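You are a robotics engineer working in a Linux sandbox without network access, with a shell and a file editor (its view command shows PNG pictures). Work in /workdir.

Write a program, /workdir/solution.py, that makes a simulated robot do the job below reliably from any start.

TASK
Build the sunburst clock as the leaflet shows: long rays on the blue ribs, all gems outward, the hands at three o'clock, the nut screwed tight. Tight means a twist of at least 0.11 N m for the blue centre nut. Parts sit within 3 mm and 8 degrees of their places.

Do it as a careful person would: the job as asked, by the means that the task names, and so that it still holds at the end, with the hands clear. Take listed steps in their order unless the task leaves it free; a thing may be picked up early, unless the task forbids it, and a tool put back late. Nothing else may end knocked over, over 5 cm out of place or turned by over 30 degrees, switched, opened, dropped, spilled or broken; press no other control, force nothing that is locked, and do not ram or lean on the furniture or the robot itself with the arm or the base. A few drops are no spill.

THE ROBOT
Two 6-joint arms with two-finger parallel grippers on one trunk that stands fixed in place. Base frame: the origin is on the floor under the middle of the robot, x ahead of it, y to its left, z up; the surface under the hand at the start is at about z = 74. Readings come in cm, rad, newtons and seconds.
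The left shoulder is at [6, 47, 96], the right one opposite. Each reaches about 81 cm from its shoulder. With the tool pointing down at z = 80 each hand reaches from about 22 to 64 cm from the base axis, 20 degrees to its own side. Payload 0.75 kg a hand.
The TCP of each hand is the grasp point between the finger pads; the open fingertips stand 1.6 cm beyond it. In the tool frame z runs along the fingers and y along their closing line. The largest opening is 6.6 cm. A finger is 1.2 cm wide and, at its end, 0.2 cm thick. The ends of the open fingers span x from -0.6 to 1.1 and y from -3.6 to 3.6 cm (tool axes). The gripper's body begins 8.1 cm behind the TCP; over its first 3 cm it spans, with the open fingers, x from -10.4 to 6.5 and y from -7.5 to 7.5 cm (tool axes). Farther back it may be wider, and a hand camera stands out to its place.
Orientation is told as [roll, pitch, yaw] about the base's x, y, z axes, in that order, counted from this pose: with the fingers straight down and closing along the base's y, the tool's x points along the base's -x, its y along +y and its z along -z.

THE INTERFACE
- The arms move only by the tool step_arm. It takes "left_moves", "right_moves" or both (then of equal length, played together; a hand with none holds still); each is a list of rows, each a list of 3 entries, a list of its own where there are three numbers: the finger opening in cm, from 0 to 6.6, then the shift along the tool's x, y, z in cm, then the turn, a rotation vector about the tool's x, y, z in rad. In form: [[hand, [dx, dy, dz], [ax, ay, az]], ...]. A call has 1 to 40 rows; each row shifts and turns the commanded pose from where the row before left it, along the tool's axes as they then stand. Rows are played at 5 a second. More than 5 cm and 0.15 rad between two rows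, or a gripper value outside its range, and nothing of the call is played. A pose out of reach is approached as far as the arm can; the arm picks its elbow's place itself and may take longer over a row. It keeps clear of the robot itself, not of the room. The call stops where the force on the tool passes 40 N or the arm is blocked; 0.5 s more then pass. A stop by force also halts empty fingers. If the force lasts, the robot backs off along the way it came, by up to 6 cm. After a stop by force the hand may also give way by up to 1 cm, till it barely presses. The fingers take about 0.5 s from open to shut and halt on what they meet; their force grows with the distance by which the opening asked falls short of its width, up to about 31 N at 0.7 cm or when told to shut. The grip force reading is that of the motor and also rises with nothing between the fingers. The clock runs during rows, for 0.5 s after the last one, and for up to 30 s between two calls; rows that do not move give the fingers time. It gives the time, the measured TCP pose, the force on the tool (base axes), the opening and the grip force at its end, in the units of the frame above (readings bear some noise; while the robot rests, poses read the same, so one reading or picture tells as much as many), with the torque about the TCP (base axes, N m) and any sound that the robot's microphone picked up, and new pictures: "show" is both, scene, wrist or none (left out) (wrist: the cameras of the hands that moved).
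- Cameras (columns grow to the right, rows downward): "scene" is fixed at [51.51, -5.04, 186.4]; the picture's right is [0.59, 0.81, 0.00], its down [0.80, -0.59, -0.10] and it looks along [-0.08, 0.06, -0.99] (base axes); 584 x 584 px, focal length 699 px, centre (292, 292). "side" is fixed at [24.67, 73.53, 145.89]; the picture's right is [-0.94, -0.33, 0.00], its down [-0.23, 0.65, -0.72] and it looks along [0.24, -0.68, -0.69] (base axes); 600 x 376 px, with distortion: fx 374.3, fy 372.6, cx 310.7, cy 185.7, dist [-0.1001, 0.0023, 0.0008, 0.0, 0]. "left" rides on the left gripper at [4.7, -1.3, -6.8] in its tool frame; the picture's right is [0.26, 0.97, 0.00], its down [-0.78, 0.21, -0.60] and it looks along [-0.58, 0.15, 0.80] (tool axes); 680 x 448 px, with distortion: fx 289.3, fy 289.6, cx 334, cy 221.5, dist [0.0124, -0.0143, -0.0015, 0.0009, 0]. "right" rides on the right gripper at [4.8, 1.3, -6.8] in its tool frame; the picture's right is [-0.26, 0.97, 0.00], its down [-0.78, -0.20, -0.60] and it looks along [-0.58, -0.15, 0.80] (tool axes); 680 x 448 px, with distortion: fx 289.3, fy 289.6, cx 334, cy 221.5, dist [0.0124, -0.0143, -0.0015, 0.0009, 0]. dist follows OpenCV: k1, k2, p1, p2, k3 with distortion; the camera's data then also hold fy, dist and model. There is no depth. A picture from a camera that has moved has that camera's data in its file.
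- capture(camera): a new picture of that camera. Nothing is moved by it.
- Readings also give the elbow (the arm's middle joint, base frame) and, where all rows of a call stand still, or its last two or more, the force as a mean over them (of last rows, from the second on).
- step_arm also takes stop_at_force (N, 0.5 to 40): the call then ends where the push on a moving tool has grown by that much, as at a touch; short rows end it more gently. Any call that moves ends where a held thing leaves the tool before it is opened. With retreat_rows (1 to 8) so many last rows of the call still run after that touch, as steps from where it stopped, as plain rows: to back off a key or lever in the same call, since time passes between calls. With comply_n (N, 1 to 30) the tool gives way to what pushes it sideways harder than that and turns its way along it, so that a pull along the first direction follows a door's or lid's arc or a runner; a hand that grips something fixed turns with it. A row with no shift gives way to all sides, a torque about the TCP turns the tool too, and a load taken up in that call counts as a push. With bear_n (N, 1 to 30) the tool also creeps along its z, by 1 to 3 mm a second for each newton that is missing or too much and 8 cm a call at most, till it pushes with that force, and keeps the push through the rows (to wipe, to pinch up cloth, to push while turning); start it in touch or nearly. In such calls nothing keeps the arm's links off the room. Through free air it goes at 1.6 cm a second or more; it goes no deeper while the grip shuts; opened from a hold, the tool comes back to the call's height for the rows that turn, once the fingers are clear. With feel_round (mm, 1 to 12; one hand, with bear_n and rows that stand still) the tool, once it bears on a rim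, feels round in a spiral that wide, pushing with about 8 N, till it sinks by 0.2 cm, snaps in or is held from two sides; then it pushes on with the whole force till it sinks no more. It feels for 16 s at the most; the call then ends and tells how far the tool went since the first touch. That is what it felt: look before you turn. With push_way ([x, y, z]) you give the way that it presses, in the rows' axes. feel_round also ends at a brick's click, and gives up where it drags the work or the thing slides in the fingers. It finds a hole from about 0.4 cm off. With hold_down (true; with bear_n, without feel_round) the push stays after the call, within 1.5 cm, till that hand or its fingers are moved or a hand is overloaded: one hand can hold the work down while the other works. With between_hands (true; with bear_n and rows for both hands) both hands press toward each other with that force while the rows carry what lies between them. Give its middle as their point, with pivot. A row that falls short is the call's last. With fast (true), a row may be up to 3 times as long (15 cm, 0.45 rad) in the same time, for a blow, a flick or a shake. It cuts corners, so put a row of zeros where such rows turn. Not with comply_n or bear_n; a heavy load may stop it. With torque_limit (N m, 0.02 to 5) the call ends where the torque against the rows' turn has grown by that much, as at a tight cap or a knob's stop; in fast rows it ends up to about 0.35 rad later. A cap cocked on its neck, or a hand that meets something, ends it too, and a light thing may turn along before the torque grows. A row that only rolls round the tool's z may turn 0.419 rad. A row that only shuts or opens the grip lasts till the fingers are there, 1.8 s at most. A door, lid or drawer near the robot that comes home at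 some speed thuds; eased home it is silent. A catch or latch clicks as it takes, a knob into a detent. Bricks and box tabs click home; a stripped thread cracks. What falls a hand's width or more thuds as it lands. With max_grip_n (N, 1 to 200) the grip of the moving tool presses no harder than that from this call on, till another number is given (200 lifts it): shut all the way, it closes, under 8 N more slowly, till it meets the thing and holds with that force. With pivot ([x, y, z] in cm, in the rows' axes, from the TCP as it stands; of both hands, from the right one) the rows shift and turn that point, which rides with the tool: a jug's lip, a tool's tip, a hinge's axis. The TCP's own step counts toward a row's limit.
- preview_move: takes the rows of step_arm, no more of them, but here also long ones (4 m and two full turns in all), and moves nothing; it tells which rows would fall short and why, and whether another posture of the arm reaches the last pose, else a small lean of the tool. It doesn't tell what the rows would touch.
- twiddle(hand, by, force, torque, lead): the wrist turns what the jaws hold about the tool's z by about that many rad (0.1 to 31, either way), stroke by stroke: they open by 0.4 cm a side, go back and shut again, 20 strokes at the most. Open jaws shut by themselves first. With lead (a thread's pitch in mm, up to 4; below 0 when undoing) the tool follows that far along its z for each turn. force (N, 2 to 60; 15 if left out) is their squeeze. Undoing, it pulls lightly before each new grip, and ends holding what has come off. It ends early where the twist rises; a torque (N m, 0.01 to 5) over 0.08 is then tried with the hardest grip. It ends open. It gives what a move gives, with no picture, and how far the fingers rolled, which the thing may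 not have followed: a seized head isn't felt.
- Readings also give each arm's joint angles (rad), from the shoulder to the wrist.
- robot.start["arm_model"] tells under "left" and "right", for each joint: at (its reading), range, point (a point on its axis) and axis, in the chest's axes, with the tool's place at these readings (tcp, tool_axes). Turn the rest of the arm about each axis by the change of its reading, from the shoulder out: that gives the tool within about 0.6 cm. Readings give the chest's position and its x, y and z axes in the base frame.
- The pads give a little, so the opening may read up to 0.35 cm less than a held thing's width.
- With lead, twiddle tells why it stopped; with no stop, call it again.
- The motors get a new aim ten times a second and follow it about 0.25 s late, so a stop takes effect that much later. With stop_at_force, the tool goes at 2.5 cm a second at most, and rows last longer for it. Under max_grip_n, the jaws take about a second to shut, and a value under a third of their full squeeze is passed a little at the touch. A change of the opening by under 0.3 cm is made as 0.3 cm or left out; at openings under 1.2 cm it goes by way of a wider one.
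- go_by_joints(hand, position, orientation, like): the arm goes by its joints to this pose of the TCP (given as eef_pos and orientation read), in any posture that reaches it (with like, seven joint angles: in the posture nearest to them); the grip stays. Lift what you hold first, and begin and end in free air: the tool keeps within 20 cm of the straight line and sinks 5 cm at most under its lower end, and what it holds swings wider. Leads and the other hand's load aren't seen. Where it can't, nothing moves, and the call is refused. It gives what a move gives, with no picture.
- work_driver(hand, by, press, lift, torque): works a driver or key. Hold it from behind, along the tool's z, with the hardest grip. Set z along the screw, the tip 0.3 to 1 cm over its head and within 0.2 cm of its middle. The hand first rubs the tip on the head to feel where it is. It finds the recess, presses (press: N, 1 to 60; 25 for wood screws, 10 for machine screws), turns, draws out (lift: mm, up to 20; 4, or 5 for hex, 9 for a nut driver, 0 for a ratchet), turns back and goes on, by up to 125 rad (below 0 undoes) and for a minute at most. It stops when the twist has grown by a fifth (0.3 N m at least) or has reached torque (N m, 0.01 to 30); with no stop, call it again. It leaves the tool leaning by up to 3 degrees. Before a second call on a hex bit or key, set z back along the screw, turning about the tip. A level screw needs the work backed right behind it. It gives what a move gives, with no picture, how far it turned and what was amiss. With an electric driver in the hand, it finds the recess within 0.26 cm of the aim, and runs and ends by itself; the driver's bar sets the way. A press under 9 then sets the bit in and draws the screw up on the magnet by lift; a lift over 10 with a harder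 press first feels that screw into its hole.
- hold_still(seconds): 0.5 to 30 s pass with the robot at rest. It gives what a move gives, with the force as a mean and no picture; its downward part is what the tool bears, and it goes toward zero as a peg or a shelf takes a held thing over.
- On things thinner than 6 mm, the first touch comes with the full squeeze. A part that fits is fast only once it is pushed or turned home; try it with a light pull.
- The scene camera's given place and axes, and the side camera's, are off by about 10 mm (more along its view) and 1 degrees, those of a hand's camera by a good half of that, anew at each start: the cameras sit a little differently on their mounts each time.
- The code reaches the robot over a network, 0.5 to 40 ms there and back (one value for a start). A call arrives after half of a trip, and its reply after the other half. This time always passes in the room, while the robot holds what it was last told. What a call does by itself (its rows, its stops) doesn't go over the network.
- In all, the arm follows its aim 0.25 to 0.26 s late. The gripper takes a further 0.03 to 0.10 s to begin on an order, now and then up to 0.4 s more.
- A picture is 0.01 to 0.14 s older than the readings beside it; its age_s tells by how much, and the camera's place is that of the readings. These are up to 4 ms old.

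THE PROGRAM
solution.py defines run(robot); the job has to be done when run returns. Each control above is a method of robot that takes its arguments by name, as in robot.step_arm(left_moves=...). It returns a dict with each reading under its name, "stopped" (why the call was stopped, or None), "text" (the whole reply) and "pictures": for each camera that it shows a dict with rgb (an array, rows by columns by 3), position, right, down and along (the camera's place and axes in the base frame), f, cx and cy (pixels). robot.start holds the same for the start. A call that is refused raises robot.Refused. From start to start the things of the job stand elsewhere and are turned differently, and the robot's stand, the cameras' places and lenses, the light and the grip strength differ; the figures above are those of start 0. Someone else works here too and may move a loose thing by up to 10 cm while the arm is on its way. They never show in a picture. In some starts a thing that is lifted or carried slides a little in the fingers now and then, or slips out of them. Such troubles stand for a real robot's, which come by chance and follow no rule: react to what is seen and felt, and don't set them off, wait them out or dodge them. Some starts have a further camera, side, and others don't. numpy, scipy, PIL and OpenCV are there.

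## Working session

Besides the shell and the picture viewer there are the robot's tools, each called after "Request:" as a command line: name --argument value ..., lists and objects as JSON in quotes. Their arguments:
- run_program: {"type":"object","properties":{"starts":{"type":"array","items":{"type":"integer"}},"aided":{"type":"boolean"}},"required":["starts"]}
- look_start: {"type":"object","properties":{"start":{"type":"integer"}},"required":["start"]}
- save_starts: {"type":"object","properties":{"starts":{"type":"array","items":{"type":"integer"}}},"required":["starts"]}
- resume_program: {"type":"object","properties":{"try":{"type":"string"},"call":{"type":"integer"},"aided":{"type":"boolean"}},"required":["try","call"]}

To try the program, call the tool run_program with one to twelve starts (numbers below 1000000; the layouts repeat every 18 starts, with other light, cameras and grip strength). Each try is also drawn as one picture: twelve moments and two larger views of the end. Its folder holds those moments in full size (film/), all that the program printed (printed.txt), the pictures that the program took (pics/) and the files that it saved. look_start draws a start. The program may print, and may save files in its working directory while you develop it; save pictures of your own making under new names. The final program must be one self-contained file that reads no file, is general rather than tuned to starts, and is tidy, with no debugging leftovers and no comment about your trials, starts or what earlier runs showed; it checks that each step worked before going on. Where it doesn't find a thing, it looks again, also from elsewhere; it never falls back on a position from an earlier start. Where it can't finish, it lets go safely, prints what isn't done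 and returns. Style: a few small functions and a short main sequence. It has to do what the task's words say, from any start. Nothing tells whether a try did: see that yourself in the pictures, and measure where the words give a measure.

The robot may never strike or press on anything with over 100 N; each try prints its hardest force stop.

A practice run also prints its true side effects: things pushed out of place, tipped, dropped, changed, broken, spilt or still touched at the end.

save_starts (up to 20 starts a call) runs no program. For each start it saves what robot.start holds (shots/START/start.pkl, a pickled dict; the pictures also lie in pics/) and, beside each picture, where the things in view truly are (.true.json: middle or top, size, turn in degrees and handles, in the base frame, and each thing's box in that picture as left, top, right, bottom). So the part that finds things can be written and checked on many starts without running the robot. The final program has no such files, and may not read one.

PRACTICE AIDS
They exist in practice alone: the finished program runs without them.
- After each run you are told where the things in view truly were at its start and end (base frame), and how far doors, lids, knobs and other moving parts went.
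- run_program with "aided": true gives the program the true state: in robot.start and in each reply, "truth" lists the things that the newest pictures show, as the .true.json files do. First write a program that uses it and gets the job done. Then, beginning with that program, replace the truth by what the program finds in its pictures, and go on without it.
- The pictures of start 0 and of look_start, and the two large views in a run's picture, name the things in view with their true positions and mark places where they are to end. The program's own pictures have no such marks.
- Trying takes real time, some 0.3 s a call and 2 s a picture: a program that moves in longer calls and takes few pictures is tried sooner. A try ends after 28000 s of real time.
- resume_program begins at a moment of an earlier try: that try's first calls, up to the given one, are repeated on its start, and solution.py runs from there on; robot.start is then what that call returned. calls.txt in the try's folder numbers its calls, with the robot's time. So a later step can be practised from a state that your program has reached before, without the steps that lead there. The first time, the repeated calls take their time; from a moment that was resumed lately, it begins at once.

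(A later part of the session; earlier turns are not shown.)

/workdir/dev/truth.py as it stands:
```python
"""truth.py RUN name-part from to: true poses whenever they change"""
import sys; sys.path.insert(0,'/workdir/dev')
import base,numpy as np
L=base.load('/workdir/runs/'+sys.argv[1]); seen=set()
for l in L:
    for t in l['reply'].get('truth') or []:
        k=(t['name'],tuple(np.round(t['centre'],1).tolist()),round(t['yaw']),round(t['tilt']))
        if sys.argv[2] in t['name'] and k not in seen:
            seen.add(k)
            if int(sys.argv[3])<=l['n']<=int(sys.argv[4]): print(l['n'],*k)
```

```bash
cd /workdir; sed -n '796,890p' runs/030_start59/trace.txt | grep -v "glide\|fit measure\|turn j6" | cut -c1-200; echo; n=$(grep -n "NEXT nut" runs/030_start58/trace.txt | head -1 | cut -d: -f1); sed -n "$n,$((n+135))p" runs/030_start58/trace.txt | grep -v "glide\|turn j6" | cut -c1-180
```

```text
[398 914s] NEXT nut
[398 914s] route nut [48.38 23.28 75.02] left grip [0.08 0.02 1.8 ] tilt 0 to [0. 0.] [35.73  3.46 75.02  0.    0.    0.8 ]
[402 930s]    located nut [48.55 23.38 75.01  0.06 -0.04 16.11] tilt 0
[402 930s] route nut [48.55 23.38 75.01] left grip [0.06 0.06 1.8 ] tilt 0 to [0. 0.] [35.61 11.46 75.02  0.    0.    0.8 ]
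[404 935s]    located nut [48.6  23.33 75.04  0.01  0.02 15.11] tilt 0
[407 938s]    grip 0 2.14 [48.63 23.32 76.74]
[411 945s]    grip 3.35 3.32 [35.48 11.51 76.58]
[412 947s] PUT DOWN nut [35.61 11.46 75.02]
[412 947s] NEXT nut
[412 947s] route nut [35.61 11.46 75.02] right grip [-0.34 -0.34  1.85] tilt 19 to [0. 0.] None
[416 963s]    located nut~ [  35.56   11.82   76.2     0.06   -0.08 -134.29] tilt 0
[416 963s] route nut~ [35.56 11.82 76.2 ] left grip [0.84 0.   0.55] tilt 26 to [0. 0.] [ 53.58  13.71  76.39   0.48 -68.75   0.7 ]
[420 980s]    located nut~ [  35.61   11.8    76.24   -0.16   -0.13 -132.86] tilt 0
[423 984s]    grip 0 2.19 [35.   11.1  76.76]
[427 994s]    grip 3.35 3.38 [53.36 13.69 77.41]
[428 996s] PUT DOWN nut [53.58 13.71 75.02]
[428 996s] NEXT nut
[428 996s] route nut [53.58 13.71 75.02] left grip [-0.08  0.02  1.8 ] tilt 0 to [0. 0.] [37.14  9.48 75.02  0.    0.    0.8 ]
[430 1004s]    located nut~ [ 53.39  13.73  76.2    0.08   0.02 177.15] tilt 0
[430 1004s] route nut~ [53.39 13.73 76.2 ] left grip [ 0.4  -0.    0.83] tilt 33 to [0. 0.] [ 37.14   9.48  76.39 -52.93 -53.67 -77.36]
[432 1012s]    located nut~ [ 53.39  13.72  76.21  -0.21   0.06 179.42] tilt 0
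[435 1015s]    grip 0 2.21 [52.98 13.72 77.1 ]
[439 1024s]    grip 3.35 3.32 [36.95 10.32 76.84]
[440 1026s] PUT DOWN nut [37.14  9.48 75.02]
[440 1026s] NEXT nut
[440 1026s] route nut [37.14  9.48 75.02] left grip [ 0.02 -0.08  1.8 ] tilt 0 to [0. 0.] [35.64  9.46 75.02  0.    0.   60.8 ]
[442 1035s]    located nut [36.94 10.09 75.01  0.06  0.03 14.19] tilt 0
[442 1035s] route nut [36.94 10.09 75.01] right grip [-0.23 -0.23  1.9 ] tilt 19 to [0. 0.] None
[445 1051s]    located nut [36.92 10.08 75.   -0.01 -0.01 14.12] tilt 0
[448 1055s]    grip 0 2.3 [36.95 10.07 77.32]
[450 1058s]       fit look_at_held held 1 sup 0.64/0.64 sc 39 at [49.04 -1.09 85.85] moved [ 0.01 -0.02 -0.01  0.12  0.93  0.06]
[450 1058s]       fit look_at_held held 1 sup 0.69/0.69 sc 40 at [49.04 -1.04 85.79] moved [-0.02 -0.01  0.06 -0.08  6.78  0.2 ]
[450 1058s]       fit follow_clock clock 1 sup 0.72/0.72 sc 893 at [48.98 -1.34 77.09] moved [ 0.18  0.02 -0.02  0.18 -0.27 -0.36]
[453 1064s]       stage goal -0.10 err mm [0.29 0.8 ] h 0.01 F [12.2, 10.6, 1.1]
[453 1064s]    lower 0.09 span 58.5
[459 1071s]    screw False 7 torque 0.09 nut [ 0.64 -0.01  0.56] w 2.24 tilt 20
[460 1073s]    grip 3.35 3.33 [49.02 -1.39 84.38]
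[462 1075s]       fit fit_next nut 1 sup 0.91/0.91 sc 85 at [48.83 -1.4  82.11] moved [-0.15 -0.05 -0.01  0.23 -0.72 -2.33]
[462 1075s] BUILT nut 16 1.5
[464 1079s]       fit follow_clock clock 1 sup 0.77/0.77 sc 1138 at [48.98 -1.34 77.13] moved [-0.   -0.    0.01  0.31 -0.33  0.02]
[464 1079s]       fit turn_nut nut 1 sup 0.67/0.67 sc 72 at [48.94 -1.37 82.16] moved [-0.03 -0.02  0.29  0.01  0.09 -2.92]

[455 1034s] NEXT nut
[455 1034s] route nut [53.85 18.64 74.97] left grip [0.08 0.02 1.8 ] tilt 0 to [0. 0.] [40.31  1.55 74.97  0.    0.   29.73]
[458 1050s]       fit measure nut 1 sup 0.97/0.97 sc 61 at [53.78 18.79 74.99] moved [-0.08 -0.03  0.02  0.1   0.02 -0.18]
[458 1050s]       fit measure nut 1 sup 0.97/0.97 sc 62 at [53.79 18.76 75.  ] moved [-0.07 -0.05  0.   -0.61 -0.46  0.26]
[458 1050s]       fit measure nut~ 1 sup 0.42/0.42 sc 51 at [53.68 18.64 76.18] moved [ 0.08  0.25  0.01  0.01 -0.08  1.24]
[458 1050s]       fit measure nut~ 1 sup 0.39/0.39 sc 52 at [53.67 18.68 76.14] moved [ 0.1   0.21 -0.06  1.41 -2.94  0.7 ]
[458 1050s]       fit measure nut~ 1 sup 0.58/0.58 sc 48 at [53.69 18.74 76.16] moved [-0.11 -0.15 -0.01  0.11  0.02  3.52]
[458 1050s]       fit measure nut~ 1 sup 0.52/0.52 sc 53 at [53.71 18.59 76.25] moved [-0.02 -0.28  0.05 -0.73 -7.39 -0.  ]
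[458 1050s]    located nut [53.78 18.79 74.99  0.1   0.03 14.82] tilt 0
[458 1050s] route nut [53.78 18.79 74.99] left grip [-0.02  0.08  1.8 ] tilt 0 to [0. 0.] [40.31  1.55 74.97  0.    0.   59.73]
[460 1055s]       fit measure nut 2 sup 0.79/0.73 sc 135 at [53.84 18.75 74.93] moved [ 0.04 -0.05 -0.04 -0.12 -0.02 -0.69]
[460 1055s]       fit measure nut 2 sup 0.84/0.78 sc 137 at [53.88 18.74 74.9 ] moved [ 0.08 -0.07 -0.09 -2.78 -2.57 -0.16]
[460 1055s]    located nut [53.84 18.75 74.93 -0.12 -0.03 14.13] tilt 0
[463 1058s]    grip 0 2.22 [53.78 18.89 76.74]
[468 1073s]    grip 3.35 3.33 [40.15  1.58 76.73]
[469 1074s] PUT DOWN nut [40.31  1.55 74.97]
[469 1074s] NEXT nut
[469 1074s] route nut [40.31  1.55 74.97] right grip [-0.05 -0.01  1.85] tilt 6 to [0. 0.] None
[472 1090s]       fit measure nut 1 sup 1.00/1.00 sc 68 at [40.25  1.47 74.97] moved [-0.09 -0.07 -0.01  0.01  0.    0.03]
[472 1090s]       fit measure nut 1 sup 1.00/1.00 sc 68 at [40.25  1.47 74.98] moved [-0.09 -0.07 -0.02  0.77 -1.02 -0.45]
[472 1090s]       fit measure nut~ 1 sup 0.56/0.56 sc 51 at [40.15  1.4  76.15] moved [-0.   -0.22 -0.02 -0.03 -0.01 -2.27]
[472 1090s]       fit measure nut~ 1 sup 0.53/0.53 sc 55 at [40.21  1.38 76.03] moved [ 0.05 -0.19 -0.17  1.55 -8.65  0.36]
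[472 1090s]       fit measure nut~ 1 sup 0.35/0.35 sc 51 at [40.09  1.34 76.18] moved [ 0.01  0.31  0.01 -0.04 -0.04  2.35]
[472 1090s]       fit measure nut~ 1 sup 0.51/0.51 sc 55 at [40.08  1.36 76.14] moved [ 0.03  0.3  -0.06 -0.1  -7.42  0.07]
[472 1090s]    located nut [40.25  1.47 74.97  0.    0.   15.03] tilt 0
[472 1090s] route nut [40.25  1.47 74.97] right grip [-0.04 -0.04  1.85] tilt 6 to [0. 0.] None
[474 1092s]       fit measure nut 2 sup 0.80/0.82 sc 149 at [40.18  1.37 75.  ] moved [-0.09 -0.08  0.03 -0.04  0.08  1.04]
[474 1092s]       fit measure nut 2 sup 0.79/0.79 sc 151 at [40.16  1.37 75.04] moved [-0.11 -0.07  0.07  1.35 -0.93  0.75]
[474 1092s]    located nut [40.18  1.37 75.   -0.05  0.07 16.07] tilt 0
[477 1096s]    grip 0 2.17 [40.1   1.05 76.56]
[479 1100s]       fit look_at_held held 1 sup 0.92/0.92 sc 66 at [ 53.45 -12.01  85.22] moved [ 0.02  0.03  0.01  0.03  0.1  -0.52]
[479 1100s]       fit look_at_held held 1 sup 0.90/0.90 sc 66 at [ 53.45 -12.01  85.21] moved [ 0.01  0.03  0.02  0.08 -0.96 -0.44]
[479 1100s]       fit follow_clock clock 1 sup 0.70/0.70 sc 1128 at [ 53.38 -11.46  77.01] moved [ 0.13  0.05 -0.07  0.11  0.    0.13]
[482 1106s]       stage goal -0.10 err mm [-1.51  0.23] h 0.27 F [-12.1, -9.6, 2.3]
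[482 1106s]    lower 0.27 span 59.5
[493 1119s]    screw False 12 torque 0.02 nut [ 0.27 -0.1   0.02] w 2.17 tilt 6
[494 1120s]    grip 3.35 3.36 [ 53.51 -11.44  83.91]
[496 1122s]       fit fit_next nut 1 sup 0.08/0.08 sc -19 at [ 53.03 -11.45  82.06] moved [-0.35  0.01 -0.02  0.   -0.42 -0.73]
[496 1122s] NEXT nut
[496 1122s] route nut [ 53.03 -11.45  82.06] right grip [-0.05 -0.01  1.85] tilt 6 to [0. 0.] None
[498 1125s]       fit measure nut 1 sup 0.12/0.12 sc -5 at [55.94 -9.6  74.97] moved [ 0.04 -0.18 -0.    0.   -0.02 -0.14]
[498 1125s]       fit measure nut 1 sup 0.24/0.24 sc 3 at [55.68 -9.64 82.33] moved [-0.22 -0.11 -0.17 -0.98 -0.9   0.59]
[498 1125s]       fit measure nut~ 1 sup 0.16/0.16 sc -4 at [55.85 -9.58 76.17] moved [ 0.12 -0.06 -0.   -0.09 -0.03 -0.31]
[498 1125s]       fit measure nut~ 1 sup 0.24/0.24 sc 2 at [55.73 -9.56 83.4 ] moved [ 0.03 -0.14 -0.3   0.21  5.26 -1.32]
[498 1125s]       fit measure nut~ 1 sup 0.12/0.12 sc -4 at [55.83 -9.45 76.17] moved [ 0.  0.  0.  0.  0. -0.]
[498 1125s]       fit measure nut~ 1 sup 0.18/0.18 sc -2 at [55.63 -9.28 83.31] moved [ 0.25  0.07 -0.39  0.35 -6.66 -1.14]
[498 1125s]    NOT LOCATED nut [ 53.03 -11.45  82.06   0.    -0.42  -0.87] tilt 0
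[500 1129s]       fit measure nut 1 sup 0.13/0.13 sc -5 at [51.65 -9.42 74.97] moved [ 0.22 -0.03 -0.01 -0.09 -0.04  0.46]
[500 1129s]       fit measure nut 1 sup 0.22/0.22 sc 3 at [51.54 -9.55 82.32] moved [ 0.07 -0.12 -0.18 -1.62 -1.46 -0.35]
[500 1129s]       fit measure nut~ 1 sup 0.14/0.14 sc -5 at [51.43 -8.98 76.17] moved [ 0.2  -0.04 -0.    0.01  0.02  0.88]
[500 1129s]       fit measure nut~ 1 sup 0.27/0.27 sc 2 at [51.49 -9.13 82.99] moved [ 0.18 -0.2  -0.31  0.13  0.69 -1.34]
[500 1129s]       fit measure nut~ 1 sup 0.14/0.14 sc -4 at [51.38 -9.03 76.18] moved [-0.14  0.06  0.   -0.02 -0.1  -0.06]
[500 1129s]       fit measure nut~ 1 sup 0.30/0.30 sc 1 at [51.27 -9.23 82.96] moved [ 0.06  0.18 -0.34  0.57 -4.59 -0.23]
[500 1129s]    NOT LOCATED nut [ 53.03 -11.45  82.06   0.    -0.42  -0.87] tilt 0
[500 1129s] MISHAP the nut cannot be taken from where it seemed to be
[501 1130s]    grip 6.6 6.57 [ 53.08 -19.47  94.73]
[517 1160s] parts 15 built nut(61.1,-18.0,25)
[517 1160s] NEXT nut
[517 1160s] route nut [ 61.13 -17.95  77.07] right grip [-0.13 -0.13  1.89] tilt 12 to [0. 0.] None
[520 1172s]       fit measure nut 1 sup 0.03/0.03 sc -15 at [ 59.64 -18.36  74.95] moved [-0.28  0.06 -0.02 -0.02  0.08  0.21]
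[520 1172s]       fit measure nut 1 sup 0.61/0.61 sc 46 at [ 60.3  -18.12  77.84] moved [  0.42   0.12  -0.36   1.64 -13.55   0.56]
[520 1172s]       fit measure nut~ 1 sup 0.17/0.17 sc -13 at [ 60.53 -18.16  76.24] moved [-0.39 -0.5   0.07  0.05 -0.04 -0.97]
[520 1172s]       fit measure nut~ 1 sup 0.72/0.72 sc 59 at [ 60.08 -18.18  78.89] moved [-0.03 -0.22 -0.51  3.18  3.79  2.65]
[520 1172s]       fit measure nut~ 1 sup 0.09/0.09 sc -13 at [ 60.18 -17.86  76.21] moved [-0.08  0.54  0.04 -0.11 -0.11 -2.06]
[520 1172s]       fit measure nut~ 1 sup 0.31/0.31 sc 46 at [ 60.04 -18.17  78.95] moved [-0.01  0.21 -0.45 -0.14  2.5   1.71]
[520 1172s]    located nut~ [ 60.08 -18.18  78.89  -3.56   5.6  147.54] tilt 5
[520 1172s] route nut~ [ 60.08 -18.18  78.89] right grip [0.96 0.   0.47] tilt 33 to [0. 0.] [ 41.91  -0.43  76.34  -0.09 -68.75  -0.13]
[522 1177s]       fit measure nut 1 sup 0.31/0.31 sc 15 at [ 60.83 -17.47  74.99] moved [0.62 0.16 0.02 0.02 0.09 0.2 ]
[522 1177s]       fit measure nut 1 sup 0.67/0.67 sc 53 at [ 60.24 -17.74  77.78] moved [-0.02  0.05  0.08  4.   -4.85  0.77]
[522 1177s]       fit measure nut~ 1 sup 0.33/0.33 sc 31 at [ 61.   -17.74  76.21] moved [-0.41 -0.33  0.04 -0.02 -0.01  3.26]
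[522 1177s]       fit measure nut~ 1 sup 0.91/0.91 sc 58 at [ 60.27 -17.76  78.34] moved [0.18 0.1  0.04 1.45 0.82 2.96]
[522 1177s]       fit measure nut~ 1 sup 0.30/0.30 sc 25 at [ 61.06 -17.79  76.21] moved [ 0.47  0.33  0.04 -0.05 -0.01  0.25]
[522 1177s]       fit measure nut~ 1 sup 0.53/0.53 sc 51 at [ 60.48 -17.86  78.14] moved [ 0.04 -0.06 -0.16  0.02 13.03  2.29]
[522 1177s]    located nut~ [ 60.27 -17.76  78.34  -0.46   2.18 147.95] tilt 2
[522 1177s] route nut~ [ 60.27 -17.76  78.34] right grip [0.96 0.   0.47] tilt 33 to [0. 0.] [ 41.91  -0.43  76.34  17.89 -67.11  26.15]
[524 1180s]       fit measure nut~ 2 sup 0.56/0.68 sc 62 at [ 60.83 -17.73  76.21] moved [-0.46 -0.32  0.03  0.02  0.08  4.79]
[524 1180s]       fit measure nut~ 2 sup 0.72/0.67 sc 146 at [ 60.28 -17.82  78.29] moved [-0.04  0.04 -0.05  2.41 -0.56  5.53]
[524 1180s]    located nut~ [ 60.28 -17.82  78.29   1.29   5.23 153.39] tilt 4
[527 1184s]    grip 0 2.17 [ 59.61 -17.16  79.64]
[531 1194s]    grip 3.35 3.36 [40.98 -0.92 77.44]
[532 1196s] PUT DOWN nut [41.91 -0.43 74.97]
[532 1196s] NEXT nut
[532 1196s] route nut [41.91 -0.43 74.97] right grip [-0.15 -0.15  1.84] tilt 6 to [0. 0.] None
[534 1201s]       fit measure nut 1 sup 0.87/0.87 sc 72 at [41.71 -0.48 74.97] moved [-0.02 -0.05 -0.01  0.03 -0.06 -2.05]
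[534 1201s]       fit measure nut 1 sup 0.87/0.87 sc 72 at [41.7  -0.46 75.04] moved [-0.02 -0.02  0.04  1.49  1.9  -0.54]
[534 1201s]       fit measure nut~ 1 sup 0.49/0.49 sc 64 at [41.73 -0.51 76.15] moved [-0.07  0.05 -0.02 -0.    0.02  2.9 ]
[534 1201s]       fit measure nut~ 1 sup 0.63/0.63 sc 64 at [41.57 -0.56 75.76] moved [ 0.02  0.18 -0.44 -0.43  3.58  2.18]
[534 1201s]       fit measure nut~ 1 sup 0.54/0.54 sc 57 at [41.64 -0.54 76.13] moved [ 0.02 -0.13 -0.04 -0.07 -0.02 -3.77]
[534 1201s]       fit measure nut~ 1 sup 0.63/0.63 sc 62 at [41.44 -0.69 75.41] moved [-0.04 -0.37 -0.79 -3.51 -2.84 -2.53]
[534 1201s]    located nut [41.71 -0.48 74.97  0.04 -0.05 12.95] tilt 0
[534 1201s] route nut [41.71 -0.48 74.97] right grip [-0.04 -0.04  1.85] tilt 6 to [0. 0.] None
[536 1208s]       fit measure nut 2 sup 0.78/0.85 sc 154 at [41.63 -0.51 74.91] moved [-0.08 -0.01 -0.06  0.1  -0.01 -2.95]
[536 1208s]       fit measure nut 2 sup 0.79/0.83 sc 154 at [41.59 -0.49 74.9 ] moved [-0.11  0.01 -0.07  1.42  2.21 -2.03]
[536 1208s]    located nut [41.63 -0.51 74.91  0.1   0.   10.  ] tilt 0
[539 1211s]    grip 0 2.22 [41.34 -0.63 76.56]
[541 1215s]       fit look_at_held held 1 sup 0.76/0.76 sc 60 at [ 53.49 -12.12  85.08] moved [-0.1   0.03 -0.17  0.02 -0.3  -0.03]
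[541 1215s]       fit look_at_held held 1 sup 0.80/0.80 sc 63 at [ 53.5  -12.15  85.12] moved [-0.08  0.03 -0.21  0.16 -1.14 -0.3 ]
[541 1215s]       fit follow_clock clock 1 sup 0.77/0.77 sc 1207 at [ 53.33 -11.5   77.03] moved [-0.05 -0.04 -0.05 -0.06 -0.06  0.26]
[544 1221s]       stage goal -0.10 err mm [ 0.65 -0.1 ] h 0.00 F [-9.6, -6.9, 3.5]
[544 1221s]    lower 0.07 span 58.8
```

```bash
cd /workdir; python3 dev/truth.py 030_start59 "blue centre nut" 404 465; echo; python3 dev/truth.py 030_start58 "blue centre nut" 476 560; grep "^\[48[0-9] \|^\[49[0-4] " runs/030_start58/trace.txt | cut -c1-170;  grep "^\[40[5-9] \|^\[41[0-6] " runs/030_start59/trace.txt | cut -c1-170; python3 dev/fv.py 4 2 170 130 030_start59 404 416 420 430 432 442 030_start58 479 496 030_start85 218
```

```text
407 blue centre nut (48.5, 23.3, 76.2) -144 4
408 blue centre nut (35.7, 11.6, 78.0) -158 4
409 blue centre nut (35.5, 11.5, 77.1) -158 4
410 blue centre nut (35.3, 11.7, 76.1) -157 3
411 blue centre nut (35.3, 11.6, 76.1) -157 0
424 blue centre nut (53.4, 13.9, 77.9) -49 68
425 blue centre nut (53.5, 13.6, 77.1) -50 68
426 blue centre nut (53.5, 13.5, 76.4) -50 69
427 blue centre nut (53.1, 13.6, 76.2) -84 88
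435 blue centre nut (53.1, 13.5, 76.2) -85 88
436 blue centre nut (37.0, 9.3, 78.6) 68 19
437 blue centre nut (36.7, 9.4, 77.0) 67 19
438 blue centre nut (36.6, 9.5, 76.4) 67 19
439 blue centre nut (36.6, 9.9, 76.1) 69 0
440 blue centre nut (36.7, 9.9, 76.1) 67 0
449 blue centre nut (48.7, -1.3, 85.9) 98 0
451 blue centre nut (48.6, -1.1, 84.7) 98 1
452 blue centre nut (48.7, -1.4, 83.7) 98 1
453 blue centre nut (48.6, -1.4, 83.2) 99 0
454 blue centre nut (48.6, -1.4, 83.2) 84 0
455 blue centre nut (48.6, -1.4, 83.2) 70 0
456 blue centre nut (48.6, -1.4, 83.2) 58 0
457 blue centre nut (48.6, -1.4, 83.2) 43 0
458 blue centre nut (48.6, -1.4, 83.2) 30 0
459 blue centre nut (48.6, -1.4, 83.2) 16 0

478 blue centre nut (53.3, -11.5, 86.0) -165 2
480 blue centre nut (53.4, -11.5, 83.5) -164 2
481 blue centre nut (53.6, -11.3, 84.0) -165 1
482 blue centre nut (53.5, -11.3, 83.4) -165 1
483 blue centre nut (53.8, -11.1, 83.4) -180 2
484 blue centre nut (53.9, -11.2, 83.4) 165 2
485 blue centre nut (54.0, -11.2, 83.4) 150 2
486 blue centre nut (54.0, -11.3, 83.4) 135 2
487 blue centre nut (54.0, -11.3, 83.4) 120 1
488 blue centre nut (54.0, -11.3, 83.4) 105 1
489 blue centre nut (54.0, -11.5, 83.4) 90 1
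490 blue centre nut (54.0, -11.6, 83.4) 75 1
491 blue centre nut (54.0, -11.6, 83.4) 60 1
492 blue centre nut (54.0, -11.7, 83.4) 45 1
493 blue centre nut (54.0, -11.7, 83.4) 30 1
494 blue centre nut (60.5, -17.7, 78.3) 71 88
527 blue centre nut (60.6, -17.6, 78.3) 64 90
528 blue centre nut (42.3, -0.5, 78.7) 5 20
529 blue centre nut (42.2, -0.4, 77.1) 5 20
530 blue centre nut (42.2, -0.4, 76.4) 6 20
531 blue centre nut (41.9, -0.6, 76.1) 7 0
539 blue centre nut (41.7, -0.3, 76.3) 1 2
540 blue centre nut (53.6, -11.6, 85.8) 50 1
542 blue centre nut (53.3, -11.1, 84.6) 51 1
543 blue centre nut (53.5, -11.5, 83.9) 50 1
544 blue centre nut (53.6, -11.5, 83.2) 48 0
545 blue centre nut (53.6, -11.5, 83.2) 33 0
546 blue centre nut (53.6, -11.5, 83.2) 18 0
547 blue centre nut (53.6, -11.4, 83.2) 3 0
548 blue centre nut (53.6, -11.4, 83.2) -12 0
549 blue centre nut (53.6, -11.4, 83.2) -27 0
550 blue centre nut (53.6, -11.4, 83.2) -42 0
551 blue centre nut (53.6, -11.4, 83.2) -58 0
552 blue centre nut (53.6, -11.4, 83.2) -73 0
553 blue centre nut (53.6, -11.4, 83.2) -88 0
[480 1102s]       glide right [ 53.57 -11.73  84.94] err mm [-1.17 -1.35 -9.93] deg [-0.32  0.81  0.39] lag [-1.74 -1.47 -2.13] F [-13.3, -10.3, -0.9]
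[481 1103s]       glide right [ 53.57 -11.73  84.34] err mm [0.67 0.63 1.57] deg [ 0.14 -0.16 -0.01] lag [-1.05 -0.81 -0.59] F [16.5, 11.5, -1.9]
[482 1106s]       stage goal -0.10 err mm [-1.51  0.23] h 0.27 F [-12.1, -9.6, 2.3]
[482 1106s]    lower 0.27 span 59.5
[483 1107s]       turn j6 -1.23/-1.23 torque -0.02
[484 1108s]       turn j6 -0.97/-0.96 torque 0.01
[485 1110s]       turn j6 -0.69/-0.69 torque -0.01
[486 1111s]       turn j6 -0.42/-0.42 torque -0.01
[487 1112s]       turn j6 -0.15/-0.14 torque -0.01
[488 1113s]       turn j6 0.13/0.14 torque 0.03
[489 1114s]       turn j6 0.41/0.42 torque 0.01
[490 1115s]       turn j6 0.69/0.69 torque -0.02
[491 1116s]       turn j6 0.96/0.96 torque 0.00
[492 1118s]       turn j6 1.22/1.23 torque -0.00
[493 1119s]       turn j6 1.48/1.49 torque 0.02
[493 1119s]    screw False 12 torque 0.02 nut [ 0.27 -0.1   0.02] w 2.17 tilt 6
[494 1120s]    grip 3.35 3.36 [ 53.51 -11.44  83.91]
[405 936s]       glide left [48.64 23.4  77.54] err mm [-2.9   2.7  -2.56] deg [0.33 0.52 0.26] lag [-2.94  2.95 -2.45] F [-4.9, 2.7, 3.1]
[406 937s]       glide left [48.64 23.4  76.84] err mm [-1.68  0.1  -1.05] deg [0.31 0.6  0.03] lag [-4.58  3.05 -3.54] F [-4.7, 3.7, 3.6]
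[407 938s]    grip 0 2.14 [48.63 23.32 76.74]
[409 943s]       glide left [35.62 11.46 77.42] err mm [ 0.43 -0.27  1.67] deg [-0.13 -0.14  0.25] lag [2.33 0.48 1.44] F [1.0, -1.0, 2.7]
[410 944s]       glide left [35.62 11.46 76.62] err mm [-1.57  1.71 -0.04] deg [0.5  0.37 0.37] lag [0.77 2.18 1.39] F [-3.6, 4.0, 6.6]
[411 945s]    grip 3.35 3.32 [35.48 11.51 76.58]
[412 947s] PUT DOWN nut [35.61 11.46 75.02]
[412 947s] NEXT nut
[412 947s] route nut [35.61 11.46 75.02] right grip [-0.34 -0.34  1.85] tilt 19 to [0. 0.] None
[416 963s]       fit measure nut 1 sup 0.56/0.56 sc 49 at [35.53 11.81 75.03] moved [ 0.1  -0.07  0.01  0.02 -0.    0.9 ]
[416 963s]       fit measure nut 1 sup 0.65/0.65 sc 50 at [35.26 11.78 74.91] moved [-0.17 -0.04 -0.09  2.33  9.61  0.39]
[416 963s]       fit measure nut~ 1 sup 0.62/0.62 sc 49 at [35.56 11.82 76.2 ] moved [-0.07  0.13 -0.02  0.08  0.02  0.71]
[416 963s]       fit measure nut~ 1 sup 0.68/0.68 sc 50 at [35.45 11.82 75.85] moved [ 0.    0.05 -0.35 -0.65  2.2   1.26]
[416 963s]       fit measure nut~ 1 sup 0.44/0.44 sc 43 at [35.58 11.82 76.21] moved [ 0.09 -0.14 -0.01 -0.02  0.07  0.5 ]
[416 963s]       fit measure nut~ 1 sup 0.39/0.39 sc 44 at [35.48 11.86 75.81] moved [ 0.05 -0.05 -0.39  0.04 -1.01  0.37]
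[416 963s]    located nut~ [  35.56   11.82   76.2     0.06   -0.08 -134.29] tilt 0
[416 963s] route nut~ [35.56 11.82 76.2 ] left grip [0.84 0.   0.55] tilt 26 to [0. 0.] [ 53.58  13.71  76.39   0.48 -68.75   0.7 ]
```

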